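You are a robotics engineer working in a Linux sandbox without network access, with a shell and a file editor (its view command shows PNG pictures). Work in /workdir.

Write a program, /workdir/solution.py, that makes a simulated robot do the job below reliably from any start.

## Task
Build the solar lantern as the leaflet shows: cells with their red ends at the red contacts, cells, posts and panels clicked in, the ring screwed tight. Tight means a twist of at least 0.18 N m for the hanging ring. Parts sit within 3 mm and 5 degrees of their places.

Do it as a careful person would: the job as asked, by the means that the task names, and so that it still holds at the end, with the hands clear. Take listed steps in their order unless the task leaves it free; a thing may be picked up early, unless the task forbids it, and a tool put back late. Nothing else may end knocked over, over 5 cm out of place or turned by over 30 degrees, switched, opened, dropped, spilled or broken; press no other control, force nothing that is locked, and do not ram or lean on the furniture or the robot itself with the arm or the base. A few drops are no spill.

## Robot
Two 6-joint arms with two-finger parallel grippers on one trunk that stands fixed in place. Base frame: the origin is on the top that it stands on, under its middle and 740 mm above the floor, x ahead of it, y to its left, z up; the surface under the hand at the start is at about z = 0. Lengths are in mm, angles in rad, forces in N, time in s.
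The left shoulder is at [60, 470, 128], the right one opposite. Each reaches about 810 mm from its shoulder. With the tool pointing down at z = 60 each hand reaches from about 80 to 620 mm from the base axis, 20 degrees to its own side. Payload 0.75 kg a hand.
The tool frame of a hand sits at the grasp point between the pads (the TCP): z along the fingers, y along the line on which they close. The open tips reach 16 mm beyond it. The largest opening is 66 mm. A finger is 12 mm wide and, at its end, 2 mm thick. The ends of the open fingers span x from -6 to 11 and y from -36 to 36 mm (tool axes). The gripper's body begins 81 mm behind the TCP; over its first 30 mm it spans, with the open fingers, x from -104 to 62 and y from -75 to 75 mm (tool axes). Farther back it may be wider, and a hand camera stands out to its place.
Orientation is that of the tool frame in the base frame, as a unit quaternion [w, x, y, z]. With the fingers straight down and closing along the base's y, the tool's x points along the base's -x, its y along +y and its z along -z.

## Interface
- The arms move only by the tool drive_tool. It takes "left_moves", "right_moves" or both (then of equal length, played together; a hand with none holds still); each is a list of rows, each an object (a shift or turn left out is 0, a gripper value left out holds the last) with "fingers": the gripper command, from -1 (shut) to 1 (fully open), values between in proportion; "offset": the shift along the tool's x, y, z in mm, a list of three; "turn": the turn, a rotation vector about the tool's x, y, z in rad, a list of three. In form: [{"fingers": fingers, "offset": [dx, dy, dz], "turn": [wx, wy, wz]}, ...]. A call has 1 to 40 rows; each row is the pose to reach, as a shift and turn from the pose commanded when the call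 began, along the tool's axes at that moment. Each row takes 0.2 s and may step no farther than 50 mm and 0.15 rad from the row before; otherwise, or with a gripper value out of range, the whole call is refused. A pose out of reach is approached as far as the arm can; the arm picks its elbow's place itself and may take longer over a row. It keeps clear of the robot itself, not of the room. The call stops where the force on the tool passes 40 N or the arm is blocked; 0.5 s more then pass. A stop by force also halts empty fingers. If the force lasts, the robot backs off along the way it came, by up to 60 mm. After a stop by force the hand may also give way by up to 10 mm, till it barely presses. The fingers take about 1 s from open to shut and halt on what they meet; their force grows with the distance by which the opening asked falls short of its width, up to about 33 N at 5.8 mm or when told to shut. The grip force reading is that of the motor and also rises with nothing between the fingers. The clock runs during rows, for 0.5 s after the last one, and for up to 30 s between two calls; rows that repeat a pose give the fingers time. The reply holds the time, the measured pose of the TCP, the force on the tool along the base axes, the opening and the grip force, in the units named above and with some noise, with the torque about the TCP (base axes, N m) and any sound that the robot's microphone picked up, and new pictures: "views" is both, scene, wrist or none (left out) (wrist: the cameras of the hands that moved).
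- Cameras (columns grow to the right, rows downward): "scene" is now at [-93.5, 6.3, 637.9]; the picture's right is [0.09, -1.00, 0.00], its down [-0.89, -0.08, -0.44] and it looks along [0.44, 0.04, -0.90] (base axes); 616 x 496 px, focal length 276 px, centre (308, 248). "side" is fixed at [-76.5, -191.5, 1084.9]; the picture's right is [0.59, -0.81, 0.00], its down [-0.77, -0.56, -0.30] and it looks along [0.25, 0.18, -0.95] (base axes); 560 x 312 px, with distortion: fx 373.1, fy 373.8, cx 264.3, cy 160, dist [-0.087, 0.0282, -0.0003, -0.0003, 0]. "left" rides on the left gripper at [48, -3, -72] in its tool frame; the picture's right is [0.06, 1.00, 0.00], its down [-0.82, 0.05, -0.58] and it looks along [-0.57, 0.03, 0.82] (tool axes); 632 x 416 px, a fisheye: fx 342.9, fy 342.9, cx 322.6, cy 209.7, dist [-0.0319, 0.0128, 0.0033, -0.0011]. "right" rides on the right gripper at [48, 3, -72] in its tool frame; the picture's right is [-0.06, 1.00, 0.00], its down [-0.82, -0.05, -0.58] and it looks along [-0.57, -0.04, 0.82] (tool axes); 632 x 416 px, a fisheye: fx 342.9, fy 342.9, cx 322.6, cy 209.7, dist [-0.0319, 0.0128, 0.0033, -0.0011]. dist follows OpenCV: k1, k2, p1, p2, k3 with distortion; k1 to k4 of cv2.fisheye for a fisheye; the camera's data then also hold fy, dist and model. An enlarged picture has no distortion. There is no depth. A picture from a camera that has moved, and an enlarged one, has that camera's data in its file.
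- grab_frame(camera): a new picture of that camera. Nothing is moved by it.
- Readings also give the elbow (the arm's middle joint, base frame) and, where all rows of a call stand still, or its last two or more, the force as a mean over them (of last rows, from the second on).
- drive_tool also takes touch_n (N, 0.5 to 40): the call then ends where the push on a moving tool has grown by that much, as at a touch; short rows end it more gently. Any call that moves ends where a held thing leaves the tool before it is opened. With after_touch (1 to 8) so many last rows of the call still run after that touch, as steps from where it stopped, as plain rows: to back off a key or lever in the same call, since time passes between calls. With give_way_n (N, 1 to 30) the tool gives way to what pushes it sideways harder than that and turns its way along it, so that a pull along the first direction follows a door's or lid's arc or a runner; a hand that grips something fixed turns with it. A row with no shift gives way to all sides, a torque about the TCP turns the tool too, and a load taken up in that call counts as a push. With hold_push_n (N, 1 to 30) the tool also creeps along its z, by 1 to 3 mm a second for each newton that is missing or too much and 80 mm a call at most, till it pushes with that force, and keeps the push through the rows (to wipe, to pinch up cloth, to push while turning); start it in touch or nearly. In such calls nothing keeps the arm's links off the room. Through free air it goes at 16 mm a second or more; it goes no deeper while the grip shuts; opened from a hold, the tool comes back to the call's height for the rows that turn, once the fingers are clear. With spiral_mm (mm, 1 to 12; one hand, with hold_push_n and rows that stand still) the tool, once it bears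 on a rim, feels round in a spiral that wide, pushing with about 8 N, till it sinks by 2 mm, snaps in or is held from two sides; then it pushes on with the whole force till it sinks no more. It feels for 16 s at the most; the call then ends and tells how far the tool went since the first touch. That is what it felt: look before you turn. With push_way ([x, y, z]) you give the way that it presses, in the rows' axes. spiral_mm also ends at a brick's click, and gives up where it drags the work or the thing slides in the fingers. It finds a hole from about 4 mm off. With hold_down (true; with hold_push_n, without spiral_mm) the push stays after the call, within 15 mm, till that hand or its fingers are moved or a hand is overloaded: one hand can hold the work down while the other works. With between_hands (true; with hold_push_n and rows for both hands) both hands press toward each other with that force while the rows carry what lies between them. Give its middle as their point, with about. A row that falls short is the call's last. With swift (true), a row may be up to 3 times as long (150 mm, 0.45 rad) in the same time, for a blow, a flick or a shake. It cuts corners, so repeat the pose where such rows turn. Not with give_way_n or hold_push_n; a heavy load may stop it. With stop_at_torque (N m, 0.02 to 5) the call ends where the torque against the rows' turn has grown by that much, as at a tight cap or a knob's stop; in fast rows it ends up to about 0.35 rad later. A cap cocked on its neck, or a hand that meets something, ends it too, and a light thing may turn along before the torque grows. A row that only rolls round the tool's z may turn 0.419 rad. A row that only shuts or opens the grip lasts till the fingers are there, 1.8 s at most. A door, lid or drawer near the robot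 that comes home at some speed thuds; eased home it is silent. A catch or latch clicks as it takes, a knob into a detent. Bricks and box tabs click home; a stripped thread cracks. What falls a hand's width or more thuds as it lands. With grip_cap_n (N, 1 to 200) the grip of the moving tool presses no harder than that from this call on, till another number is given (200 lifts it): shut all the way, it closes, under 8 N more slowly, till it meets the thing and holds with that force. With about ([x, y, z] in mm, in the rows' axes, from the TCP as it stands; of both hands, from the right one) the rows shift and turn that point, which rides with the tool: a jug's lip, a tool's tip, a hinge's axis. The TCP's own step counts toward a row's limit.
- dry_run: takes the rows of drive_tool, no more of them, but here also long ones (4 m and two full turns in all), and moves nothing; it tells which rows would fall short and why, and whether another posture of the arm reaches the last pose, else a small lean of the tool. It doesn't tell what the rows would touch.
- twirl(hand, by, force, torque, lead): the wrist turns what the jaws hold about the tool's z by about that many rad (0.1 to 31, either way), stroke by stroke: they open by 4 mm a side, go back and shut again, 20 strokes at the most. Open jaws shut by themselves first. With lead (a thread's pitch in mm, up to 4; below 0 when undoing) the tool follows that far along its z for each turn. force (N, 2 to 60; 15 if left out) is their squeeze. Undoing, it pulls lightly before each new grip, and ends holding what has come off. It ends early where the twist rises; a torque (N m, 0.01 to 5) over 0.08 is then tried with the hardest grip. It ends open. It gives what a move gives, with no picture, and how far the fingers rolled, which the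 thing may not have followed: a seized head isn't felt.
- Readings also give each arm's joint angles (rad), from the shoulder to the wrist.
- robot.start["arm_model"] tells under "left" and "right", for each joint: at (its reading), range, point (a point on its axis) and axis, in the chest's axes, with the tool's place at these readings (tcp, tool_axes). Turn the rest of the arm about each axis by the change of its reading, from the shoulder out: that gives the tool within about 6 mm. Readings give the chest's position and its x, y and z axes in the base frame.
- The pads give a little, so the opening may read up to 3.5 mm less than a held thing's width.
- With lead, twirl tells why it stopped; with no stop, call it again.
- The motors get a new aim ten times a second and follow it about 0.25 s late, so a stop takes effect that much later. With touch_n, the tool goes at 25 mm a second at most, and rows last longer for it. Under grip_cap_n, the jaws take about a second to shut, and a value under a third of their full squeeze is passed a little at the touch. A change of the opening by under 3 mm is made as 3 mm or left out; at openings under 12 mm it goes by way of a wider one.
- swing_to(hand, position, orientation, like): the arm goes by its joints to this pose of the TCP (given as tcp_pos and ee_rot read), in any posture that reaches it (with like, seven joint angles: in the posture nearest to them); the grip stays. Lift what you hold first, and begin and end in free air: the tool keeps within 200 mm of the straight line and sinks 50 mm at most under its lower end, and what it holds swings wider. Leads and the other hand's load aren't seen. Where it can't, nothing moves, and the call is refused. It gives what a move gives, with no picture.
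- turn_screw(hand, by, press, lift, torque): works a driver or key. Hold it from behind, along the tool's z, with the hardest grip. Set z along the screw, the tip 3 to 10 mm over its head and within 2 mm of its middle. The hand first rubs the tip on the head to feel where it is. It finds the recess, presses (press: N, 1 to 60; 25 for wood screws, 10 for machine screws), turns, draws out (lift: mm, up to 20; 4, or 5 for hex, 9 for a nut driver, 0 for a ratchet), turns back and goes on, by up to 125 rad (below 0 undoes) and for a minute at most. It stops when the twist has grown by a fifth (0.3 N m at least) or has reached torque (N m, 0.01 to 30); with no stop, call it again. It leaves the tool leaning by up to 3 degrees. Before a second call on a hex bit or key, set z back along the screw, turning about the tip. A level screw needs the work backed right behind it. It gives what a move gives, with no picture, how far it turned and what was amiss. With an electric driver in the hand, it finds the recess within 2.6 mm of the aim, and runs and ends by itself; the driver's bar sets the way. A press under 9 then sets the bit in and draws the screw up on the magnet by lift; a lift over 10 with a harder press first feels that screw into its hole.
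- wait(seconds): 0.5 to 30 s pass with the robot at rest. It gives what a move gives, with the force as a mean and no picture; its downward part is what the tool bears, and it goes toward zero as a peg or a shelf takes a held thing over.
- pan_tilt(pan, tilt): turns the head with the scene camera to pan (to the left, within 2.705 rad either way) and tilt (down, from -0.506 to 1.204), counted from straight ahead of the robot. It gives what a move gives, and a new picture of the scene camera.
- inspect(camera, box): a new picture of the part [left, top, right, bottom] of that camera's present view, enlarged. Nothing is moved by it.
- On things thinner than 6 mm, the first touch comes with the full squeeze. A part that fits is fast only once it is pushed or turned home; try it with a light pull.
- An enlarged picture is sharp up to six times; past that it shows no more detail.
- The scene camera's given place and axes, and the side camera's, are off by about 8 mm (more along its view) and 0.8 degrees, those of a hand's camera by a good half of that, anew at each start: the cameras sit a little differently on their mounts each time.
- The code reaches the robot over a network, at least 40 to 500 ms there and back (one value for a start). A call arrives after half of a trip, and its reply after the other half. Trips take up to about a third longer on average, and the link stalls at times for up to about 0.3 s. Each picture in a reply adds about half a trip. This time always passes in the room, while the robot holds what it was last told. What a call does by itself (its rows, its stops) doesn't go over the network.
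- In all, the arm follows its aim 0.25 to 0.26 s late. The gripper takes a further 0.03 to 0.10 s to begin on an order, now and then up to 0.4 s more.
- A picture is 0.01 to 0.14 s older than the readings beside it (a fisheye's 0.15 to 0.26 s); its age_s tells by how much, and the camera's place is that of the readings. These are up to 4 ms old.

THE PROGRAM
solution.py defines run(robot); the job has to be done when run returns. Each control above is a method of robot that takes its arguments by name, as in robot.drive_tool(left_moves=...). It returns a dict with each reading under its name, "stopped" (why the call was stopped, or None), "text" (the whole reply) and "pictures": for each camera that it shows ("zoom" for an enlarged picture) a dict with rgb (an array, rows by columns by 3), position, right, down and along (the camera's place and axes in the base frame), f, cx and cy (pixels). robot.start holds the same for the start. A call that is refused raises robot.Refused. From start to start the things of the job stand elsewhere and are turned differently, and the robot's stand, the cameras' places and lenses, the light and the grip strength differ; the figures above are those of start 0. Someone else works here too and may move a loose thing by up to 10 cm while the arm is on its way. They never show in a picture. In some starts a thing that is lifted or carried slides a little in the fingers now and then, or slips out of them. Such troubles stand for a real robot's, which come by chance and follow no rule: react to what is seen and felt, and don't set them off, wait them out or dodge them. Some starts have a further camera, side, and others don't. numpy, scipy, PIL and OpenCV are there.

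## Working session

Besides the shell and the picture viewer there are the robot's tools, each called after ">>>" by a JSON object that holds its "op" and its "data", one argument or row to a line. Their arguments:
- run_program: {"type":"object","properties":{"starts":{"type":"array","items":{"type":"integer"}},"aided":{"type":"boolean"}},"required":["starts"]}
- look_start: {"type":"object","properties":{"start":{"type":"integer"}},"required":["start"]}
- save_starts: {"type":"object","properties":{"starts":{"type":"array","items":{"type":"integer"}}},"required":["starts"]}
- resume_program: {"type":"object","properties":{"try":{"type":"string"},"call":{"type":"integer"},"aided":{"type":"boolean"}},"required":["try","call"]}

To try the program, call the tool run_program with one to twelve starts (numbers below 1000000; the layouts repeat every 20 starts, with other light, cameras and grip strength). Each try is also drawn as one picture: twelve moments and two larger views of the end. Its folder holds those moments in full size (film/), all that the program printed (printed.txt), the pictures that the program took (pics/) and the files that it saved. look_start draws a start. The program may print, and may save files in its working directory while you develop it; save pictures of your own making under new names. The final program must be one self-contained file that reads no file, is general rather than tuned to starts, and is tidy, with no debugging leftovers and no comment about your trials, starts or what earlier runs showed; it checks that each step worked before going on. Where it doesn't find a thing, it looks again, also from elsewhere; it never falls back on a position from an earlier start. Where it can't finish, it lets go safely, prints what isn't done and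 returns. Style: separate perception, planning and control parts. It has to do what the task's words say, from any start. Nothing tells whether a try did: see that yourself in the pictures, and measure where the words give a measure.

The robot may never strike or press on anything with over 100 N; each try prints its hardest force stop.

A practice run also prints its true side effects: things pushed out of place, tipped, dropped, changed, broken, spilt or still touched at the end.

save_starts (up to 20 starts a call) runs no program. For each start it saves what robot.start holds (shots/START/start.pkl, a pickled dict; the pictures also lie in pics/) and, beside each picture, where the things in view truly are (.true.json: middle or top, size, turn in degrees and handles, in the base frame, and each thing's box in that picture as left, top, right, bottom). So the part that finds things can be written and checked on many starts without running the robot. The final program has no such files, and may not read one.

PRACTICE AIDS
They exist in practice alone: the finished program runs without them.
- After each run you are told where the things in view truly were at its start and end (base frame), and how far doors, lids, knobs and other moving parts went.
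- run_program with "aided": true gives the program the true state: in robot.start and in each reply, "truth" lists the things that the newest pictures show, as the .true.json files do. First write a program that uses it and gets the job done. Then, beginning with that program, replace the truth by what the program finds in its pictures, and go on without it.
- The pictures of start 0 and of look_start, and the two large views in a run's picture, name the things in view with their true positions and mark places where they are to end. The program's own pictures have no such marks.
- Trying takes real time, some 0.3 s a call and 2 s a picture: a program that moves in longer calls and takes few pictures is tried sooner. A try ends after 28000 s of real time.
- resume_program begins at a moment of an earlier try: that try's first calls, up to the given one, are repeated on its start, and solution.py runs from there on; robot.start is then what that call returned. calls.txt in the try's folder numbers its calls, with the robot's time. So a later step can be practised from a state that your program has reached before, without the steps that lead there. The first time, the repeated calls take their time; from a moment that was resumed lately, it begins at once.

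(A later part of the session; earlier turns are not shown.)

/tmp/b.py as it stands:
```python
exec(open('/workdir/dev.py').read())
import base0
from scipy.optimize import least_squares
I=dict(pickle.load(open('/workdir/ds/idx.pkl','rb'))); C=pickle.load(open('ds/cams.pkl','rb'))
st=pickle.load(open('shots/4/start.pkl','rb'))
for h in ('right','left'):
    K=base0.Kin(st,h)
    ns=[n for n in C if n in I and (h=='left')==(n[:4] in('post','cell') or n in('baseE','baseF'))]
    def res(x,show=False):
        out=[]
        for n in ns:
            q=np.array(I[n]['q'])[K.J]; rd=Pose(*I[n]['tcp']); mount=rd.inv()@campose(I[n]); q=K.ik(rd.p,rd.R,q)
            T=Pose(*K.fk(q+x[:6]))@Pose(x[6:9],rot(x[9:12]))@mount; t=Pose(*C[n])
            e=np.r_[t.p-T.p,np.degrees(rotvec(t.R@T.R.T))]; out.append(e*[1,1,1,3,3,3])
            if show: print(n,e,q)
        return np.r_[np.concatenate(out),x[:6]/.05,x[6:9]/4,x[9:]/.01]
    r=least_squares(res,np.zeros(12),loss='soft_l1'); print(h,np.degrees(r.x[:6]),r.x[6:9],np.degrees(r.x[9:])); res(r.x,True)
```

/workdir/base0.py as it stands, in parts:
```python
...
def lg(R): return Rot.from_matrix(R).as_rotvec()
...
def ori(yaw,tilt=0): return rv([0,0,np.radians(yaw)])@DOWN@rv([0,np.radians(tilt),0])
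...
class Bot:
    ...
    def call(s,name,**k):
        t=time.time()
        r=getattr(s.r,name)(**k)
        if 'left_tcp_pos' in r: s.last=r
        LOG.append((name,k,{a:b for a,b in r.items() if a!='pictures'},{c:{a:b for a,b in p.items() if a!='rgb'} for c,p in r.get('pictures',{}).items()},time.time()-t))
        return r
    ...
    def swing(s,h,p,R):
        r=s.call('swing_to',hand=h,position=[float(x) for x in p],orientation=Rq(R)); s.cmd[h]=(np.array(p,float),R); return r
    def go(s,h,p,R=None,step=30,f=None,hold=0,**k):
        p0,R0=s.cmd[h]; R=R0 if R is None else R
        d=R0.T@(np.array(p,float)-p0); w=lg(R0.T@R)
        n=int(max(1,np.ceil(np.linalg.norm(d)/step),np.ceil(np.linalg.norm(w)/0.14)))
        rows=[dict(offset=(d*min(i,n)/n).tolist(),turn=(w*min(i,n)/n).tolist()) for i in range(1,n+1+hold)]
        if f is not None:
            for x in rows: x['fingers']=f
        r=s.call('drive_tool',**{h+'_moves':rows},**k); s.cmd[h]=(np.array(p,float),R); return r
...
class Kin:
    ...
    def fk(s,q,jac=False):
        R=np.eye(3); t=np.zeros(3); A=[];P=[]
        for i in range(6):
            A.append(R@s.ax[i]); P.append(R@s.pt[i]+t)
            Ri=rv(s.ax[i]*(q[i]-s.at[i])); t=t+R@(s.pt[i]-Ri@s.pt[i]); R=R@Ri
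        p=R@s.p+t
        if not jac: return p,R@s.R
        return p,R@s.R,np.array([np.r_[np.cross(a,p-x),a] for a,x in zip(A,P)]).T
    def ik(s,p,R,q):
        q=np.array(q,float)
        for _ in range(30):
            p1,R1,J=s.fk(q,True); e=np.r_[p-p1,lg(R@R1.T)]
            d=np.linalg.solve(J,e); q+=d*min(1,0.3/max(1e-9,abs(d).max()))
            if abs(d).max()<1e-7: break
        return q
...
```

```bash
cd /workdir; sed -i '1s/^/import sys; sys.path.insert(0,"\/workdir")\n/' dev.py; python3 /tmp/b.py
```

```text
right [ 1.44  1.34 -0.92 -5.07  0.58  3.24] [-3.47  3.59 -1.8 ] [ 0.04 -0.46  0.09]
baseA [ 1.01  0.75  0.69 -0.15  0.04  0.02] [ 1.25  0.31  1.46 -0.    1.38 -0.33]
baseB [ 0.1   0.61 -0.43 -0.18 -0.1   0.05] [ 1.07 -0.19  2.03  0.25  0.96 -0.62]
baseC [ 0.93  0.12  0.26 -0.15 -0.05 -0.03] [1.31 0.32 1.46 0.   1.38 0.44]
baseD [ 0.27  1.36  1.19 -0.35 -0.08 -0.02] [ 1.2   0.38  1.35 -0.    1.41 -1.07]
deckA [ 1.16 -0.71 -0.47 -0.1   0.14 -0.04] [ 1.37 -0.38  2.3   0.    1.23 -0.2 ]
deckB [-0.14  1.01  0.88 -0.06 -0.01 -0.06] [ 0.96 -0.28  2.28  0.28  1.18 -1.78]
roofA [-0.68  0.69  1.28 -0.04 -0.05 -0.02] [ 0.92 -0.19  2.13 -0.    1.21 -0.66]
roofB [-0.01 -0.66 -0.38 -0.22 -0.12 -0.08] [ 1.29 -0.34  2.34 -0.24  1.01  1.05]
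colA [-1.26  1.94  0.82  0.12 -0.16 -0.11] [ 0.62 -0.41  2.35  0.    1.2  -0.09]
colB [-0.12  0.43  0.01  0.04  0.12  0.21] [ 0.95 -0.63  2.54 -0.24  1.13  0.69]
coneA [-1.16  1.07 -0.26  0.17 -0.28 -0.  ] [ 0.77 -0.54  2.53 -0.    1.15 -0.28]
sealA [-0.64  0.2  -0.15  0.11 -0.2   0.02] [ 1.   -0.56  2.58 -0.08  1.18  0.22]
ringA [-0.81  0.39 -0.67  0.07 -0.21  0.15] [ 1.03 -0.6   2.5  -0.07  1.3   0.39]
ringB [-0.62  0.3  -0.98  0.14 -0.16  0.15] [ 1.05 -0.59  2.49 -0.07  1.34  0.29]
panA [ 2.65 -0.54 -0.48 -0.46 -0.01 -0.07] [ 1.73 -0.25  2.31  0.    1.09 -0.01]
panB [ 2.26  0.19 -0.87 -0.39  0.35 -0.1 ] [ 1.46 -0.22  2.28  0.19  1.08 -1.6 ]
left [ 0.64  0.01 -0.16  0.57 -0.76 -0.24] [ 2.78 -2.94 -0.67] [-0.22  0.12  0.01]
baseE [ 1.02  2.07 -1.96 -0.13 -0.1   0.1 ] [ 1.25  0.34  1.42 -0.    1.39 -0.32]
baseF [ 1.27  1.35 -1.25 -0.11  0.03  0.11] [1.33 0.36 1.39 0.   1.4  0.63]
postB [-0.82  0.71  0.41 -0.24  0.12  0.09] [ 1.43 -0.35  2.13  0.    1.39  0.9 ]
postC [-1.99  0.11  0.72  0.03 -0.26  0.04] [ 1.07 -0.7   2.37  0.13  1.25 -0.53]
postA [-1.27  0.22  0.17 -0.01 -0.05 -0.13] [ 1.29 -0.3   2.13 -0.    1.34 -0.28]
cellA [-2.41 -0.67  0.41 -0.02 -0.16 -0.1 ] [ 1.6  -0.38  2.37  0.    1.16  0.02]
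cellB [-2.33 -1.31  0.24  0.24 -0.2  -0.07] [ 1.45 -0.34  2.27 -0.    1.21 -1.34]
```

```bash
cd /workdir; cat base0.py > solution.py; cat >> solution.py <<'E'
def run(robot):
    b=Bot(robot); Ks={h:Kin(robot.start,h) for h in ('left','right')}; rng=np.random.default_rng(1); data=[]
    posts=[dict(left=([200,230,150],ori(-70)),right=([200,-180,200],ori(70,-25))),dict(left=([230,30,230],ori(-70)),right=([250,-280,120],ori(20))),
           dict(left=([230,260,150],ori(-70,25)),right=([220,-20,230],ori(90,-20))),dict(left=([200,110,90],ori(-90,-20)),right=([220,-110,110],ori(0,0)))]
    for P in posts:
        q0={};qc={}
        for h in P:
            p,R=P[h]
            if h in b.cmd: b.go(h,[*b.cmd[h][0][:2],240])
        for h in sorted(P,key=lambda h:-abs(P[h][0][1])):
            p,R=P[h]; b.swing(h,[p[0],p[1],240],R); b.go(h,p)
            q0[h]=Ks[h].ik(np.array(p,float),R,np.array(b.last[h+'_joint angles'])[Kin.J]); qc[h]=q0[h].copy()
        for i in range(45):
            mv={}; n=int(rng.choice([1,2,4]))
            for h in P:
                K=Ks[h]
                if i%3==0: q1=q0[h]+rng.uniform(-1,1,6)*[.02,.035,.035,.04,.03,.03]; dirn={**(dirn if i or h=='right' else {}),h:np.sign(q1-qc[h])}
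                else: q1=qc[h]+dirn[h]*rng.uniform(0,1,6)*.008
                p0,R0=b.cmd[h]; rows=[]
                for k in range(1,n+3):
                    p,R=K.fk(qc[h]+(q1-qc[h])*min(k,n)/n); rows.append(dict(offset=(R0.T@(p-p0)).tolist(),turn=lg(R0.T@R).tolist()))
                mv[h+'_moves']=rows; mv[h]=(q1,p,R)
            pre=b.last
            try: r=b.call('drive_tool',left_moves=mv['left_moves'],right_moves=mv['right_moves'])
            except robot.Refused as e: continue
            if r['stopped']: print(r['stopped']); pickle.dump((robot.start['arm_model'],data),open('fr.pkl','wb')); return
            for h in P:
                data.append(dict(h=h,n=n,c0=qc[h],c1=mv[h][0],q0=np.array(pre[h+'_joint angles'])[Kin.J],q1=np.array(r[h+'_joint angles'])[Kin.J],p=r[h+'_tcp_pos'],rot=r[h+'_ee_rot'],F=r[h+'_force'],mF=r.get(h+'_mean force'),T=r[h+'_torque']))
                qc[h]=mv[h][0]; b.cmd[h]=mv[h][1:]
    pickle.dump((robot.start['arm_model'],data),open('fr.pkl','wb'))
E
```

```text
(no output)
```

>>> {"op": "run_program", "data": {
  "starts": [4,23]
}}

```text
start 4: the program crashed; ended at 244 s after 154 calls; force stops 0; side effects: none; picture: runs/005_start4/film.png
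truly, at the start (base frame, mm): lantern base middle [201.0, -4.0, 80.0], turned -90.0 degrees; lantern deck middle [105.0, -210.0, 22.0], turned -90.0 degrees; led column middle [255.0, -330.0, 36.0], turned -90.0 degrees; mirror cone middle [195.0, -330.0, 15.0], turned -90.0 degrees; wide frosted pane middle [211.0, 337.0, 50.0], turned -88.0 degrees; narrow frosted pane middle [214.0, 227.0, 50.0], turned -88.0 degrees; wide frosted pane middle [271.0, 339.0, 50.0], turned -88.0 degrees; narrow frosted pane middle [274.0, 229.0, 50.0], turned -88.0 degrees; lantern roof middle [230.0, -210.0, 20.0], turned -90.0 degrees; red seal middle [130.0, -330.0, 12.0], turned -90.0 degrees; lantern cell middle [49.0, 332.0, 20.0], turned -88.0 degrees; lantern cell middle [53.0, 222.0, 20.0], turned -88.0 degrees; corner post middle [129.0, 355.0, 55.0], turned -88.0 degrees; corner post middle [130.0, 305.0, 55.0], turned -88.0 degrees; corner post middle [132.0, 255.0, 55.0], turned -88.0 degrees; corner post middle [133.0, 205.0, 55.0], turned -88.0 degrees
truly, at the end (base frame, mm): lantern base middle [201.0, -4.0, 80.0], turned -90.0 degrees; lantern deck middle [105.0, -210.0, 22.0], turned -90.0 degrees; led column middle [255.0, -330.0, 36.0], turned -90.0 degrees; mirror cone middle [195.0, -330.0, 15.0], turned -90.0 degrees; wide frosted pane middle [211.0, 337.0, 50.0], turned -88.0 degrees; narrow frosted pane middle [214.0, 227.0, 50.0], turned -88.0 degrees; wide frosted pane middle [271.0, 339.0, 50.0], turned -88.0 degrees; narrow frosted pane middle [274.0, 229.0, 50.0], turned -88.0 degrees; lantern roof middle [230.0, -210.0, 20.0], turned -90.0 degrees; red seal middle [130.0, -330.0, 12.0], turned -90.0 degrees; lantern cell middle [49.0, 332.0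, 20.0], turned -88.0 degrees; lantern cell middle [53.0, 222.0, 20.0], turned -88.0 degrees; corner post middle [129.0, 355.0, 55.0], turned -88.0 degrees; corner post middle [130.0, 305.0, 55.0], turned -88.0 degrees; corner post middle [132.0, 255.0, 55.0], turned -88.0 degrees; corner post middle [133.0, 205.0, 55.0], turned -88.0 degrees
Traceback (most recent call last):
  File "solution.py", line 76, in run
    p,R=P[h]; b.swing(h,[p[0],p[1],240],R); b.go(h,p)
              ~~~~~~~^^^^^^^^^^^^^^^^^^^^^
  File "solution.py", line 22, in swing
    r=s.call('swing_to',hand=h,position=[float(x) for x in p],orientation=Rq(R)); s.cmd[h]=(np.array(p,float),R); return r
  File "solution.py", line 16, in call
    r=getattr(s.r,name)(**k)
Refused: it found no way there; nothing moved

start 23: the program crashed; ended at 234 s after 154 calls; force stops 0; side effects: none; picture: runs/005_start23/film.png
truly, at the start (base frame, mm): lantern base middle [207.0, 27.0, 80.0], turned -92.0 degrees; lantern deck middle [105.0, -210.0, 22.0], turned -90.0 degrees; led column middle [255.0, -330.0, 36.0], turned -90.0 degrees; mirror cone middle [195.0, -330.0, 15.0], turned -90.0 degrees; wide frosted pane middle [208.0, 331.0, 50.0], turned -91.0 degrees; narrow frosted pane middle [207.0, 221.0, 50.0], turned -91.0 degrees; wide frosted pane middle [268.0, 330.0, 50.0], turned -91.0 degrees; narrow frosted pane middle [267.0, 220.0, 50.0], turned -91.0 degrees; lantern roof middle [230.0, -210.0, 20.0], turned -90.0 degrees; red seal middle [130.0, -330.0, 12.0], turned -90.0 degrees; lantern cell middle [47.0, 333.0, 20.0], turned -91.0 degrees; lantern cell middle [45.0, 223.0, 20.0], turned -91.0 degrees; corner post middle [127.0, 352.0, 55.0], turned -91.0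 degrees; corner post middle [126.0, 302.0, 55.0], turned -91.0 degrees; corner post middle [126.0, 252.0, 55.0], turned -91.0 degrees; corner post middle [125.0, 202.0, 55.0], turned -91.0 degrees
truly, at the end (base frame, mm): lantern base middle [207.0, 27.0, 80.0], turned -92.0 degrees; lantern deck middle [105.0, -210.0, 22.0], turned -90.0 degrees; led column middle [255.0, -330.0, 36.0], turned -90.0 degrees; mirror cone middle [195.0, -330.0, 15.0], turned -90.0 degrees; wide frosted pane middle [208.0, 331.0, 50.0], turned -91.0 degrees; narrow frosted pane middle [207.0, 221.0, 50.0], turned -91.0 degrees; wide frosted pane middle [268.0, 330.0, 50.0], turned -91.0 degrees; narrow frosted pane middle [267.0, 220.0, 50.0], turned -91.0 degrees; lantern roof middle [230.0, -210.0, 20.0], turned -90.0 degrees; red seal middle [130.0, -330.0, 12.0], turned -90.0 degrees; lantern cell middle [47.0, 333.0, 20.0], turned -91.0 degrees; lantern cell middle [45.0, 223.0, 20.0], turned -91.0 degrees; corner post middle [127.0, 352.0, 55.0], turned -91.0 degrees; corner post middle [126.0, 302.0, 55.0], turned -91.0 degrees; corner post middle [126.0, 252.0, 55.0], turned -91.0 degrees; corner post middle [125.0, 202.0, 55.0], turned -91.0 degrees
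Traceback (most recent call last):
  File "solution.py", line 76, in run
    p,R=P[h]; b.swing(h,[p[0],p[1],240],R); b.go(h,p)
              ~~~~~~~^^^^^^^^^^^^^^^^^^^^^
  File "solution.py", line 22, in swing
    r=s.call('swing_to',hand=h,position=[float(x) for x in p],orientation=Rq(R)); s.cmd[h]=(np.array(p,float),R); return r
  File "solution.py", line 16, in call
    r=getattr(s.r,name)(**k)
Refused: it found no way there; nothing moved
```

```bash
cd /workdir; cat > /tmp/c.py <<'E'
import sys,glob; sys.path.insert(0,'/workdir')
from base0 import *
np.set_printoptions(precision=1,suppress=True,linewidth=200)
for d in sorted(glob.glob('runs/*/fr.pkl')):
    am,data=pickle.load(open(d,'rb'))
    for h in ('left','right'):
        K=Kin({'arm_model':am,'chest position':0},h); X=[x for x in data if x['h']==h]; print(d,h,len(X))
        for g in range(4):
            Y=X[g*len(X)//4+1:(g+1)*len(X)//4-1]
            e=np.array([x['q1']-x['c1'] for x in Y])*1e3; dq=np.array([x['q1']-x['q0'] for x in Y])*1e3
            tau=np.array([K.fk(x['q1'],True)[2].T@np.r_[np.array(x['F'])/1000,x['T']] for x in Y])
            kp=[np.polyfit(e[:,j]/1e3,tau[:,j],1) for j in range(6)]
            print(' ',np.round(Y[0]['q1'][[1,2,4]],2).tolist(),' | '.join(f"{e[dq[:,j]>2,j].mean():5.1f}({e[dq[:,j]>2,j].std():.1f}) {e[dq[:,j]<-2,j].mean():5.1f}({e[dq[:,j]<-2,j].std():.1f}) k{kp[j][0]:4.0f} z{-1e3*kp[j][1]/kp[j][0]:3.0f}" for j in range(6)))
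E
python3 /tmp/c.py
```

```text
(no output)
```

```bash
cd /workdir; sed -i 's/    for P in posts:/    for P in posts[:3]:/' solution.py; sed -i 's/range(4)/range(3)/; s/len(X)\/\/4/len(X)\/\/3/g' /tmp/c.py
```

```text
(no output)
```

>>> {"op": "run_program", "data": {
  "starts": [4,23]
}}

```text
start 4: the program ran to its end; ended at 241 s after 151 calls; force stops 0; side effects: none; picture: runs/006_start4/film.png
truly, at the start (base frame, mm): lantern base middle [201.0, -4.0, 80.0], turned -90.0 degrees; lantern deck middle [105.0, -210.0, 22.0], turned -90.0 degrees; led column middle [255.0, -330.0, 36.0], turned -90.0 degrees; mirror cone middle [195.0, -330.0, 15.0], turned -90.0 degrees; wide frosted pane middle [211.0, 337.0, 50.0], turned -88.0 degrees; narrow frosted pane middle [214.0, 227.0, 50.0], turned -88.0 degrees; wide frosted pane middle [271.0, 339.0, 50.0], turned -88.0 degrees; narrow frosted pane middle [274.0, 229.0, 50.0], turned -88.0 degrees; lantern roof middle [230.0, -210.0, 20.0], turned -90.0 degrees; red seal middle [130.0, -330.0, 12.0], turned -90.0 degrees; lantern cell middle [49.0, 332.0, 20.0], turned -88.0 degrees; lantern cell middle [53.0, 222.0, 20.0], turned -88.0 degrees; corner post middle [129.0, 355.0, 55.0], turned -88.0 degrees; corner post middle [130.0, 305.0, 55.0], turned -88.0 degrees; corner post middle [132.0, 255.0, 55.0], turned -88.0 degrees; corner post middle [133.0, 205.0, 55.0], turned -88.0 degrees
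truly, at the end (base frame, mm): lantern base middle [201.0, -4.0, 80.0], turned -90.0 degrees; lantern deck middle [105.0, -210.0, 22.0], turned -90.0 degrees; led column middle [255.0, -330.0, 36.0], turned -90.0 degrees; mirror cone middle [195.0, -330.0, 15.0], turned -90.0 degrees; wide frosted pane middle [211.0, 337.0, 50.0], turned -88.0 degrees; narrow frosted pane middle [214.0, 227.0, 50.0], turned -88.0 degrees; wide frosted pane middle [271.0, 339.0, 50.0], turned -88.0 degrees; narrow frosted pane middle [274.0, 229.0, 50.0], turned -88.0 degrees; lantern roof middle [230.0, -210.0, 20.0], turned -90.0 degrees; red seal middle [130.0, -330.0, 12.0], turned -90.0 degrees; lantern cell middle [49.0, 332.0, 20.0], turned -88.0 degrees; lantern cell middle [53.0, 222.0, 20.0], turned -88.0 degrees; corner post middle [129.0, 355.0, 55.0], turned -88.0 degrees; corner post middle [130.0, 305.0, 55.0], turned -88.0 degrees; corner post middle [132.0, 255.0, 55.0], turned -88.0 degrees; corner post middle [133.0, 205.0, 55.0], turned -88.0 degrees

start 23: the program ran to its end; ended at 232 s after 151 calls; force stops 0; side effects: none; picture: runs/006_start23/film.png
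truly, at the start (base frame, mm): lantern base middle [207.0, 27.0, 80.0], turned -92.0 degrees; lantern deck middle [105.0, -210.0, 22.0], turned -90.0 degrees; led column middle [255.0, -330.0, 36.0], turned -90.0 degrees; mirror cone middle [195.0, -330.0, 15.0], turned -90.0 degrees; wide frosted pane middle [208.0, 331.0, 50.0], turned -91.0 degrees; narrow frosted pane middle [207.0, 221.0, 50.0], turned -91.0 degrees; wide frosted pane middle [268.0, 330.0, 50.0], turned -91.0 degrees; narrow frosted pane middle [267.0, 220.0, 50.0], turned -91.0 degrees; lantern roof middle [230.0, -210.0, 20.0], turned -90.0 degrees; red seal middle [130.0, -330.0, 12.0], turned -90.0 degrees; lantern cell middle [47.0, 333.0, 20.0], turned -91.0 degrees; lantern cell middle [45.0, 223.0, 20.0], turned -91.0 degrees; corner post middle [127.0, 352.0, 55.0], turned -91.0 degrees; corner post middle [126.0, 302.0, 55.0], turned -91.0 degrees; corner post middle [126.0, 252.0, 55.0], turned -91.0 degrees; corner post middle [125.0, 202.0, 55.0], turned -91.0 degrees
truly, at the end (base frame, mm): lantern base middle [207.0, 27.0, 80.0], turned -92.0 degrees; lantern deck middle [105.0, -210.0, 22.0], turned -90.0 degrees; led column middle [255.0, -330.0, 36.0], turned -90.0 degrees; mirror cone middle [195.0, -330.0, 15.0], turned -90.0 degrees; wide frosted pane middle [208.0, 331.0, 50.0], turned -91.0 degrees; narrow frosted pane middle [207.0, 221.0, 50.0], turned -91.0 degrees; wide frosted pane middle [268.0, 330.0, 50.0], turned -91.0 degrees; narrow frosted pane middle [267.0, 220.0, 50.0], turned -91.0 degrees; lantern roof middle [230.0, -210.0, 20.0], turned -90.0 degrees; red seal middle [130.0, -330.0, 12.0], turned -90.0 degrees; lantern cell middle [47.0, 333.0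, 20.0], turned -91.0 degrees; lantern cell middle [45.0, 223.0, 20.0], turned -91.0 degrees; corner post middle [127.0, 352.0, 55.0], turned -91.0 degrees; corner post middle [126.0, 302.0, 55.0], turned -91.0 degrees; corner post middle [126.0, 252.0, 55.0], turned -91.0 degrees; corner post middle [125.0, 202.0, 55.0], turned -91.0 degrees
```

```bash
cd /workdir; python3 /tmp/c.py; ls -l --time-style=full-iso runs/*/fr.pkl
```

```text
runs/006_start23/fr.pkl left 135
  [-0.24, 2.12, 1.28]  -4.6(2.0)   5.3(2.1) k  35 z  1 |   3.7(1.6)  15.7(2.2) k  48 z  5 |   2.8(2.0)  15.3(2.7) k 175 z  9 |  -2.2(2.4)  -0.2(2.2) k  13 z  1 |  -1.1(2.2)   2.3(3.1) k 103 z  2 |  -3.0(3.1)   4.1(4.5) k  11 z  1
  [0.43, 0.96, 1.75]  -4.4(2.0)   4.4(1.7) k  52 z  0 |   9.9(3.7)  31.6(2.8) k  23 z  9 |   4.0(3.9)  10.7(4.7) k 189 z  8 |  -0.9(2.1)   0.6(2.1) k  37 z  1 |   1.5(3.0)  -0.5(4.1) k  76 z  4 |  -4.1(2.7)   4.5(2.8) k  11 z -0
  [0.07, 1.85, 1.66]  -6.4(1.9)   5.0(2.0) k  35 z -1 |   4.4(2.5)  20.6(1.5) k  50 z  9 |   2.1(3.0)  14.4(1.9) k 171 z  9 |  -1.1(2.0)   2.6(2.1) k  27 z  0 |  -2.9(1.7)  -0.6(2.7) k  95 z  1 |  -2.9(3.3)   2.7(4.2) k  12 z -0
runs/006_start23/fr.pkl right 135
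  [-0.38, 2.1, 0.99]  -2.9(2.9)   2.7(2.6) k  41 z -1 |   4.1(2.1)  14.3(2.0) k  17 z -0 |   3.5(3.7)  16.5(2.3) k 195 z 10 |  -2.2(2.9)   0.8(3.1) k  21 z -0 |   1.4(3.4)   3.2(3.4) k  32 z  5 |  -3.0(4.7)   2.8(5.3) k   4 z  2
  [-0.22, 2.22, 1.19]  -3.1(1.7)   3.9(2.6) k  37 z  1 |   3.5(2.1)  15.9(2.1) k  44 z  5 |   3.3(1.8)  16.6(3.0) k 196 z 10 |  -2.7(2.0)   1.7(2.4) k  38 z -0 |  -1.9(3.1)   0.4(3.1) k -34 z -5 |  -2.5(4.2)   3.4(2.8) k  10 z -1
  [0.2, 1.4, 1.25]  -3.6(1.8)   4.7(2.1) k  16 z  0 |   8.1(1.5)  28.0(2.3) k  36 z 15 |   4.1(4.2)  17.3(4.3) k 183 z 11 |  -3.9(2.6)   0.8(3.0) k  20 z -1 |   1.3(2.9)   1.4(3.4) k  89 z  3 |  -3.5(2.9)   4.2(4.1) k  13 z  1
runs/006_start4/fr.pkl left 135
  [-0.24, 2.12, 1.29]  -3.3(2.8)   5.4(1.9) k  37 z  1 |   3.6(3.4)  16.6(2.1) k  30 z  2 |   1.8(2.5)  16.4(3.1) k 184 z  8 |  -3.1(2.4)   1.8(2.6) k  15 z  0 |  -1.9(2.6)   0.2(2.7) k -24 z -1 |  -3.7(3.2)   4.6(4.1) k  11 z  1
  [0.43, 0.96, 1.75]  -4.4(1.9)   4.1(1.4) k  38 z  1 |   9.7(3.3)  31.2(2.9) k  20 z -1 |   5.8(4.1)  13.2(6.3) k 170 z  8 |  -1.9(2.1)   1.8(1.3) k  27 z  1 |  -0.8(3.4)   2.4(4.3) k  44 z  0 |  -4.1(2.8)   4.4(2.0) k  14 z -0
  [0.07, 1.86, 1.66]  -4.4(1.5)   3.9(1.7) k  44 z -1 |   5.4(1.8)  20.8(1.9) k  46 z 10 |   1.8(2.0)  14.4(1.8) k 185 z  9 |  -1.8(2.2)   3.5(1.3) k  40 z  0 |  -4.1(2.3)  -0.4(2.1) k  93 z -0 |  -2.8(2.4)   3.4(4.0) k  14 z  0
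runs/006_start4/fr.pkl right 135
  [-0.38, 2.1, 0.99]  -5.2(3.0)   3.3(2.8) k  45 z -1 |   2.3(3.5)  17.6(1.8) k  22 z -1 |   3.0(1.9)  17.5(3.3) k 202 z 10 |  -0.5(2.9)   2.2(2.4) k  23 z  0 |   1.4(3.0)   4.5(2.3) k -19 z -1 |  -3.3(5.2)   1.5(4.1) k   6 z -1
  [-0.22, 2.22, 1.19]  -4.0(1.5)   5.4(2.1) k  40 z -0 |   2.2(2.1)  17.2(2.0) k  43 z  5 |   3.1(2.3)  17.5(2.3) k 184 z 10 |  -1.7(1.5)   1.6(1.9) k  29 z  0 |  -1.3(2.2)   1.9(3.1) k -30 z -4 |  -2.1(3.7)   3.7(4.2) k   7 z  1
  [0.19, 1.4, 1.25]  -5.6(2.1)   4.2(3.0) k  23 z  3 |   7.1(2.7)  28.2(4.6) k  50 z 15 |   3.4(2.7)  16.2(3.4) k 229 z 10 |  -2.2(3.2)   2.6(2.6) k  -2 z-24 |   1.2(3.3)   2.8(3.1) k   6 z 45 |  -4.2(2.0)   3.6(2.5) k  11 z -0
-rw-r--r-- 1 agent agent 119211 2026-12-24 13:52:18.423740562 +0000 runs/006_start23/fr.pkl
-rw-r--r-- 1 agent agent 119211 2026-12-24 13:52:22.915728481 +0000 runs/006_start4/fr.pkl
```

```bash
cd /workdir; cat > /tmp/c.py <<'E'
import sys,glob; sys.path.insert(0,'/workdir')
from base0 import *
np.set_printoptions(precision=1,suppress=True,linewidth=220,formatter={'float':lambda x:f'{x:5.1f}'})
am,data=pickle.load(open('runs/006_start4/fr.pkl','rb'))
h='left';K=Kin({'arm_model':am,'chest position':0},h); X=[x for x in data if x['h']==h]
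for x in X[46:76]:
    tau=K.fk(x['q1'],True)[2].T@np.r_[np.array(x['mF'])/1000,x['T']]
    print(x['n'],(x['c1']-x['c0'])*1e3,(x['q1']-x['q0'])*1e3,(x['q1']-x['c1'])*1e3,tau*[10,1,1,10,10,100])
E
python3 /tmp/c.py
```

```text
2 [  5.8   3.9  -6.3   2.9   4.3  -2.9] [  5.0   0.0  -9.0   0.0   5.0   0.0] [ -5.1   7.8  18.0  -2.8  -2.8   0.7] [ -2.7   1.3   3.0  -1.2  20.4  -2.0]
1 [  7.2   2.2  -7.9   3.1   4.0  -1.4] [  6.0   2.0  -5.0   7.0   3.0  -1.0] [ -6.3   7.6  20.9   1.1  -3.8   1.1] [ -3.5   1.1   3.1  -2.3  22.3   6.9]
2 [-44.9  11.6  71.7 -29.9 -31.1  -4.6] [-33.0  12.0  56.0 -28.0 -28.0   0.0] [  5.6   8.0   5.2   3.0  -0.7   5.7] [  0.8  -1.3  -1.0   0.8  -0.6   0.6]
1 [ -7.4   7.5   4.7  -4.0  -0.3  -0.8] [ -7.0   4.0  12.0  -5.0  -7.0   0.0] [  6.0   4.5  12.5   2.0  -7.4   6.5] [  0.4  -1.2  -1.0   0.8  -1.2   5.4]
4 [ -1.6   2.3   4.9  -6.7  -1.8  -4.8] [ -2.0   7.0   2.0  -7.0   4.0  -4.0] [  5.6   9.2   9.6   1.7  -1.6   7.3] [  1.9   0.0   1.4   1.6  11.9   8.9]
1 [ 11.5 -27.8 -20.7  72.5  20.8   2.6] [  0.0  -6.0 -12.0  71.0  21.0   0.0] [ -5.9  31.0  18.4   0.2  -1.5   4.7] [ -1.5   1.9   1.2  -1.3  -0.9   8.0]
1 [  2.9  -2.0  -0.9   3.5   6.5   1.9] [  5.0  -5.0  -2.0   0.0   0.0   0.0] [ -3.8  28.0  17.2  -3.3  -7.9   2.9] [ -3.8   1.0  -0.6  -1.9 -12.2  -0.2]
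4 [  1.3  -6.6  -6.2   1.9   2.4   7.7] [  2.0  -9.0  -9.0   2.0   5.0   0.0] [ -3.1  25.6  14.5  -3.2  -5.3  -4.8] [ -2.9   0.4  -1.6  -1.7 -16.3  -5.1]
2 [ 16.0  17.5 -18.0 -14.4  12.8  28.7] [ 14.0   0.0 -14.0  -7.0  16.0  23.0] [ -5.1   8.1  18.5   4.1  -2.1 -10.5] [ -0.3   1.3   3.0  -0.1  19.4  -7.8]
2 [  6.4   2.3  -1.8  -6.2   5.6   6.9] [  5.0   2.0  -2.0  -9.0   3.0  12.0] [ -6.5   7.8  18.3   1.3  -4.7  -5.4] [ -1.9   1.0   2.9  -1.3  20.5 -10.4]
4 [  0.7   2.5  -5.8  -0.3   0.3   0.4] [  2.0   5.0 -10.0   0.0   6.0   0.0] [ -5.2  10.3  14.0   1.6   1.0  -5.7] [ -1.8   1.4   3.3  -1.3  22.4 -10.3]
4 [-16.5 -28.8   4.4 -51.1 -51.6 -11.0] [ -9.0  -7.0   0.0 -50.0 -49.0  -2.0] [  2.3  32.1   9.6   2.6   3.6   3.3] [  2.3   0.9  -0.6   1.7 -10.3   7.8]
2 [ -0.6  -1.1   6.0  -5.6  -1.5  -6.6] [  0.0  -3.0   0.0  -2.0  -2.0  -7.0] [  2.9  30.2   3.6   6.3   3.1   2.9] [  3.0   0.2  -1.4   2.2 -14.7   8.3]
4 [ -4.3  -5.0   4.7  -0.6  -5.0  -6.0] [ -3.0  -2.0   3.0  -4.0  -4.0  -5.0] [  4.2  33.2   2.0   2.9   4.0   3.9] [  3.1  -0.1  -2.5   1.8 -21.7   7.8]
1 [ 25.1   4.3   8.8  66.9   4.6   9.6] [ 22.0  -2.0  16.0  60.0  -5.0   5.0] [  1.1  26.9   9.2  -4.0  -5.6  -0.7] [ -2.6  -0.7  -3.1  -1.6 -25.3  -9.9]
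4 [  7.4   0.6   1.2   7.8   7.3   1.2] [  4.0   0.0   2.0   7.0   7.0   2.0] [ -2.3  26.3   9.9  -4.8  -5.9   0.1] [ -4.3  -0.5  -3.1  -1.6 -24.6   6.6]
1 [  7.4   6.3   3.1   6.9   2.5   2.8] [  7.0   0.0   5.0   7.0  11.0   0.0] [ -2.7  20.0  11.8  -4.6   2.6  -2.7] [ -3.1   0.4  -0.2  -2.0  -4.7  -4.5]
1 [-33.9 -11.2 -21.2 -31.2  33.8 -46.7] [-30.0   0.0 -31.0 -23.0  36.0 -38.0] [  1.2  31.1   2.0   3.6   4.8   6.0] [  0.2   1.7   1.6   0.5   3.9   6.6]
2 [ -3.8  -4.7  -7.1  -4.0   0.6  -7.5] [  0.0   0.0  -2.0  -7.0   0.0  -7.0] [  4.9  35.9   7.1   0.6   4.2   6.5] [  1.2   1.1  -0.3   1.0  -8.3  10.1]
1 [ -0.1  -3.5  -2.3  -0.9   5.9  -2.7] [  0.0  -3.0  -2.0   0.0   4.0  -2.0] [  5.0  36.3   7.4   1.4   2.3   7.2] [  2.9   1.9   0.8   1.8  -3.9   8.7]
1 [ 14.9  39.3 -20.0 -11.7  -9.2  49.2] [  5.0  16.0 -17.0 -11.0  -7.0  38.0] [ -4.9  13.0  10.3   2.2   4.5  -4.0] [ -1.8   1.2   3.0  -0.4  20.8  -6.2]
1 [  1.4   2.3  -0.3  -0.9  -4.2   2.0] [  0.0   3.0  -4.0   0.0   0.0   0.0] [ -6.4  13.7   6.7   3.0   8.6  -6.0] [ -1.5   1.1   3.2  -0.1  23.8  -8.2]
2 [  1.2   1.6  -5.2  -2.1  -1.5   2.9] [  4.0   0.0   0.0  -6.0  -4.0   2.0] [ -3.6  12.1  11.9  -0.8   6.2  -6.9] [ -0.9   1.3   3.2  -0.0  23.8 -14.1]
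4 [-24.6 -16.8  53.3 -10.8  17.7   1.1] [-16.0   0.0  40.0  -9.0  16.0   4.0] [  5.0  28.9  -1.4   1.0   4.4  -4.0] [  2.7  -0.2  -1.9   1.5 -17.7  -3.2]
4 [ -2.4  -3.7   5.0  -5.5   1.7   4.8] [  0.0   0.0   9.0  -4.0  -3.0   6.0] [  7.4  32.7   2.6   2.4  -0.3  -2.8] [  4.9  -0.8  -3.1   2.1 -24.1 -12.6]
4 [ -6.6  -7.5   7.7  -3.1   6.0   5.1] [ -9.0  -9.0   7.0  -5.0   3.0   2.0] [  5.0  31.1   1.9   0.6  -3.3  -5.9] [  2.1  -0.4  -3.1   1.3 -26.8  -0.3]
4 [ 29.6  -5.5   6.1  -2.9 -44.4  -2.4] [ 18.0  -3.0   5.0  -2.0 -33.0   2.0] [ -6.5  33.7   0.8   1.5   8.1  -1.5] [ -0.9  -0.1  -2.1  -0.8 -17.8  -4.2]
1 [  7.0  -2.7   3.7  -3.8  -2.6  -6.3] [  7.0  -2.0   0.0  -1.0  -2.0  -4.0] [ -6.6  34.3  -2.9   4.3   8.7   0.8] [ -0.2  -0.3  -2.7   0.1 -22.8   5.7]
1 [  3.7  -7.9   4.8  -4.6  -7.9  -7.1] [  5.0 -10.0  13.0  -9.0 -16.0  -3.0] [ -5.2  32.2   5.3  -0.1   0.6   4.9] [ -1.1  -0.6  -3.2  -0.5 -25.0   5.5]
1 [ -3.8   4.0 -43.0  60.1  18.8  -9.6] [  0.0   0.0 -34.0  56.0  20.0 -12.0] [ -1.4  28.3  14.4  -4.2   1.8   2.5] [ -0.5   1.6   1.0  -0.7   0.4  10.4]
```

```bash
cd /workdir; cat base0.py > solution.py; cat >> solution.py <<'E'
def run(robot):
    b=Bot(robot); h='left'; K=Kin(robot.start,h); out=open('o.txt','w')
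    P=np.array([230,30,230.]); b.swing(h,P,ori(-70)); b.call('wait',seconds=5)
    def rep(tag):
        r=b.last; q=np.array(r[h+'_joint angles'])[Kin.J]; qc=K.ik(*b.cmd[h],q)
        print(tag,np.round((q-qc)*1e3).astype(int),r[h+'_tcp_pos'],r.get(h+'_mean force'),r[h+'_torque'],file=out)
    rep('0')
    for i in range(5): b.go(h,P,hold=3); rep('z')
    for i in range(8): b.go(h,P+[0,.1*(-1)**i,0],hold=3); rep('a')
    for i in range(3): b.call('wait',seconds=1); rep('w')
    for i in range(24): b.go(h,P+[0,-.4*i,0],hold=3); rep('r%d'%i)
    for i in range(5): b.go(h,b.cmd[h][0],hold=3); rep('z')
    out.close()
E
```

```text
(no output)
```

>>> {"op": "run_program", "data": {
  "starts": [4]
}}

```text
start 4: the program ran to its end; ended at 78 s after 47 calls; force stops 0; side effects: none; picture: runs/007_start4/film.png
truly, at the start (base frame, mm): lantern base middle [201.0, -4.0, 80.0], turned -90.0 degrees; lantern deck middle [105.0, -210.0, 22.0], turned -90.0 degrees; led column middle [255.0, -330.0, 36.0], turned -90.0 degrees; mirror cone middle [195.0, -330.0, 15.0], turned -90.0 degrees; wide frosted pane middle [211.0, 337.0, 50.0], turned -88.0 degrees; narrow frosted pane middle [214.0, 227.0, 50.0], turned -88.0 degrees; wide frosted pane middle [271.0, 339.0, 50.0], turned -88.0 degrees; narrow frosted pane middle [274.0, 229.0, 50.0], turned -88.0 degrees; lantern roof middle [230.0, -210.0, 20.0], turned -90.0 degrees; red seal middle [130.0, -330.0, 12.0], turned -90.0 degrees; lantern cell middle [49.0, 332.0, 20.0], turned -88.0 degrees; lantern cell middle [53.0, 222.0, 20.0], turned -88.0 degrees; corner post middle [129.0, 355.0, 55.0], turned -88.0 degrees; corner post middle [130.0, 305.0, 55.0], turned -88.0 degrees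; corner post middle [132.0, 255.0, 55.0], turned -88.0 degrees; corner post middle [133.0, 205.0, 55.0], turned -88.0 degrees
truly, at the end (base frame, mm): lantern base middle [201.0, -4.0, 80.0], turned -90.0 degrees; lantern deck middle [105.0, -210.0, 22.0], turned -90.0 degrees; led column middle [255.0, -330.0, 36.0], turned -90.0 degrees; mirror cone middle [195.0, -330.0, 15.0], turned -90.0 degrees; wide frosted pane middle [211.0, 337.0, 50.0], turned -88.0 degrees; narrow frosted pane middle [214.0, 227.0, 50.0], turned -88.0 degrees; wide frosted pane middle [271.0, 339.0, 50.0], turned -88.0 degrees; narrow frosted pane middle [274.0, 229.0, 50.0], turned -88.0 degrees; lantern roof middle [230.0, -210.0, 20.0], turned -90.0 degrees; red seal middle [130.0, -330.0, 12.0], turned -90.0 degrees; lantern cell middle [49.0, 332.0, 20.0], turned -88.0 degrees; lantern cell middle [53.0, 222.0, 20.0], turned -88.0 degrees; corner post middle [129.0, 355.0, 55.0], turned -88.0 degrees; corner post middle [130.0, 305.0, 55.0], turned -88.0 degrees; corner post middle [132.0, 255.0, 55.0], turned -88.0 degrees; corner post middle [133.0, 205.0, 55.0], turned -88.0 degrees
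```

```bash
cd /workdir; d=$(ls -d runs/* | tail -1); cat $d/o.txt
```

```text
0 [ 1 11 11  0  2  9] [229.4, 30.9, 221.7] [-3.95, 9.61, -4.32] [-0.12, 0.03, 0.09]
z [ 1 11  9  0  2  9] [229.5, 30.8, 221.8] [-3.19, 7.53, -3.1] [-0.05, 0.05, 0.08]
z [ 1 13  9  0  2  9] [229.5, 30.7, 221.8] [-2.95, 7.09, -3.32] [-0.11, -0.01, 0.05]
z [ 1 13  9  0  2  7] [229.6, 30.6, 221.8] [-2.52, 6.68, -2.35] [-0.08, 0.02, 0.08]
z [ 1 13  7  0  4  7] [229.6, 30.6, 221.8] [-2.4, 5.88, -2.54] [-0.11, 0.02, 0.07]
z [ 1 13  7  0  4  7] [229.6, 30.5, 221.8] [-2.4, 5.51, -2.2] [-0.09, 0.0, 0.08]
a [ 1 13  6  0  4  7] [229.7, 30.4, 221.8] [-2.22, 5.26, -1.84] [-0.07, 0.02, 0.05]
a [ 1 12  7  0  4  6] [229.7, 30.4, 221.8] [-2.21, 4.77, -1.8] [-0.04, 0.05, 0.08]
a [ 1 13  6  0  4  7] [229.8, 30.2, 221.7] [-1.85, 4.21, -1.79] [-0.07, 0.02, 0.05]
a [ 1 14  7  0  4  6] [229.8, 30.2, 221.7] [-1.39, 3.69, -0.88] [0.03, 0.06, 0.05]
a [ 1 15  6  0  4  7] [229.9, 30.2, 221.6] [-1.39, 3.46, -0.68] [0.0, 0.04, 0.07]
a [ 1 14  5  0  4  6] [229.9, 30.1, 221.6] [-1.13, 3.35, -0.91] [0.04, 0.05, 0.07]
a [ 1 15  4  0  4  7] [229.9, 30.1, 221.5] [-1.13, 2.88, -0.68] [0.01, 0.05, 0.05]
a [ 1 14  5  0  4  6] [229.8, 30.2, 221.5] [-2.55, 6.7, -2.84] [-0.11, 0.01, 0.08]
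w [ 1 14  5  0  4  6] [229.9, 30.1, 221.5] [-2.6, 6.6, -3.1] [-0.09, 0.0, 0.04]
w [ 1 14  4  0  4  6] [229.9, 30.0, 221.6] [-2.29, 5.81, -2.4] [-0.09, -0.03, 0.04]
w [ 1 16  4  0  4  6] [229.9, 29.9, 221.6] [-2.43, 5.43, -2.27] [-0.07, -0.01, 0.04]
r0 [ 1 17  4  0  4  7] [229.9, 29.9, 221.6] [-2.03, 4.77, -2.07] [-0.05, 0.03, 0.02]
r1 [ 1 15  6  0  5  6] [229.9, 29.8, 221.6] [-1.94, 4.61, -1.67] [-0.09, 0.01, 0.02]
r2 [ 0 13  9  0  4  6] [229.9, 29.8, 221.6] [-1.97, 4.38, -1.55] [-0.05, -0.01, 0.03]
r3 [ 0 12 12 -2  3  6] [229.9, 29.7, 221.6] [-0.98, 2.38, -0.32] [0.11, 0.06, 0.02]
r4 [ 0 11 11 -2  3  5] [229.9, 29.7, 221.9] [-4.15, 11.11, -4.98] [-0.15, -0.02, 0.01]
r5 [ 0 13  8 -2  2  5] [230.4, 29.0, 221.1] [-4.26, 11.19, -5.24] [-0.05, -0.01, -0.02]
r6 [-1 12 11 -2  3  5] [230.5, 28.8, 221.2] [-4.05, 10.11, -4.88] [-0.09, -0.02, 0.03]
r7 [-1 12 12 -2  2  4] [230.5, 28.7, 221.3] [-3.81, 9.86, -4.12] [-0.07, 0.02, 0.0]
r8 [-1 10 15 -2  1  4] [230.5, 28.5, 221.2] [-3.33, 9.88, -3.8] [-0.07, 0.01, 0.05]
r9 [-2  8 16 -2  0  4] [230.3, 28.1, 221.1] [-3.65, 9.48, -3.6] [-0.07, 0.0, 0.03]
r10 [-2 14  8 -2  4  4] [230.8, 27.1, 221.4] [-4.13, 10.92, -5.38] [-0.09, -0.02, -0.02]
r11 [-1 12 11 -2  3  3] [230.8, 27.0, 221.4] [-2.88, 8.0, -3.04] [0.07, 0.03, -0.01]
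r12 [-2 10 12 -2  1  3] [230.8, 26.9, 221.4] [-2.71, 6.95, -2.56] [0.02, 0.03, 0.02]
r13 [-2 13 12 -2  0  3] [230.9, 25.9, 220.2] [-4.29, 10.42, -4.99] [-0.1, -0.03, 0.0]
r14 [-2 12 13 -2 -1  2] [231.0, 25.8, 220.3] [-3.86, 10.71, -4.58] [-0.08, -0.03, -0.02]
r15 [-3 12 16 -2 -2  2] [231.0, 25.6, 220.4] [-3.7, 9.81, -4.2] [-0.08, 0.0, -0.02]
r16 [-3 10 19 -2 -3  2] [231.0, 25.5, 220.4] [-3.57, 9.16, -3.87] [-0.06, 0.0, -0.01]
r17 [-3 13 10 -2  2  1] [231.5, 24.8, 220.8] [-4.37, 11.4, -5.21] [-0.1, -0.05, 0.01]
r18 [-3 13  8 -2  4  1] [231.6, 24.3, 221.1] [-4.22, 11.79, -5.25] [-0.14, -0.04, -0.03]
r19 [-4 13  9 -2  3  1] [231.4, 23.9, 221.0] [-4.25, 11.17, -5.16] [-0.11, -0.02, 0.03]
r20 [-4 15  7 -2  4  1] [231.7, 23.0, 221.1] [-3.98, 11.44, -5.36] [-0.06, -0.04, -0.05]
r21 [-4 13  9 -2  2  0] [231.7, 22.8, 221.2] [-3.56, 11.43, -4.82] [-0.07, -0.04, -0.04]
r22 [-5 11 12 -2  1  0] [231.7, 22.7, 221.2] [-3.67, 10.27, -4.43] [-0.11, -0.04, -0.06]
r23 [-5 14  6 -2  5  0] [231.7, 22.2, 221.3] [-4.02, 11.93, -5.37] [-0.1, 0.0, -0.03]
z [-3 14  6 -2  5  0] [231.7, 22.1, 221.4] [-4.1, 11.26, -4.87] [-0.06, -0.06, -0.08]
z [-3 14  4 -2  5  0] [231.7, 21.9, 221.5] [-3.37, 10.31, -4.46] [-0.1, -0.03, -0.03]
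z [-3 14  4 -2  5  0] [231.6, 21.8, 221.5] [-3.17, 9.55, -4.24] [-0.07, -0.03, -0.04]
z [-3 16  4 -2  5  0] [231.6, 21.7, 221.6] [-3.06, 9.1, -3.9] [-0.06, -0.04, -0.06]
z [-3 16  2 -2  5  0] [231.8, 21.4, 221.5] [-2.63, 8.32, -3.19] [-0.07, -0.04, -0.07]
```

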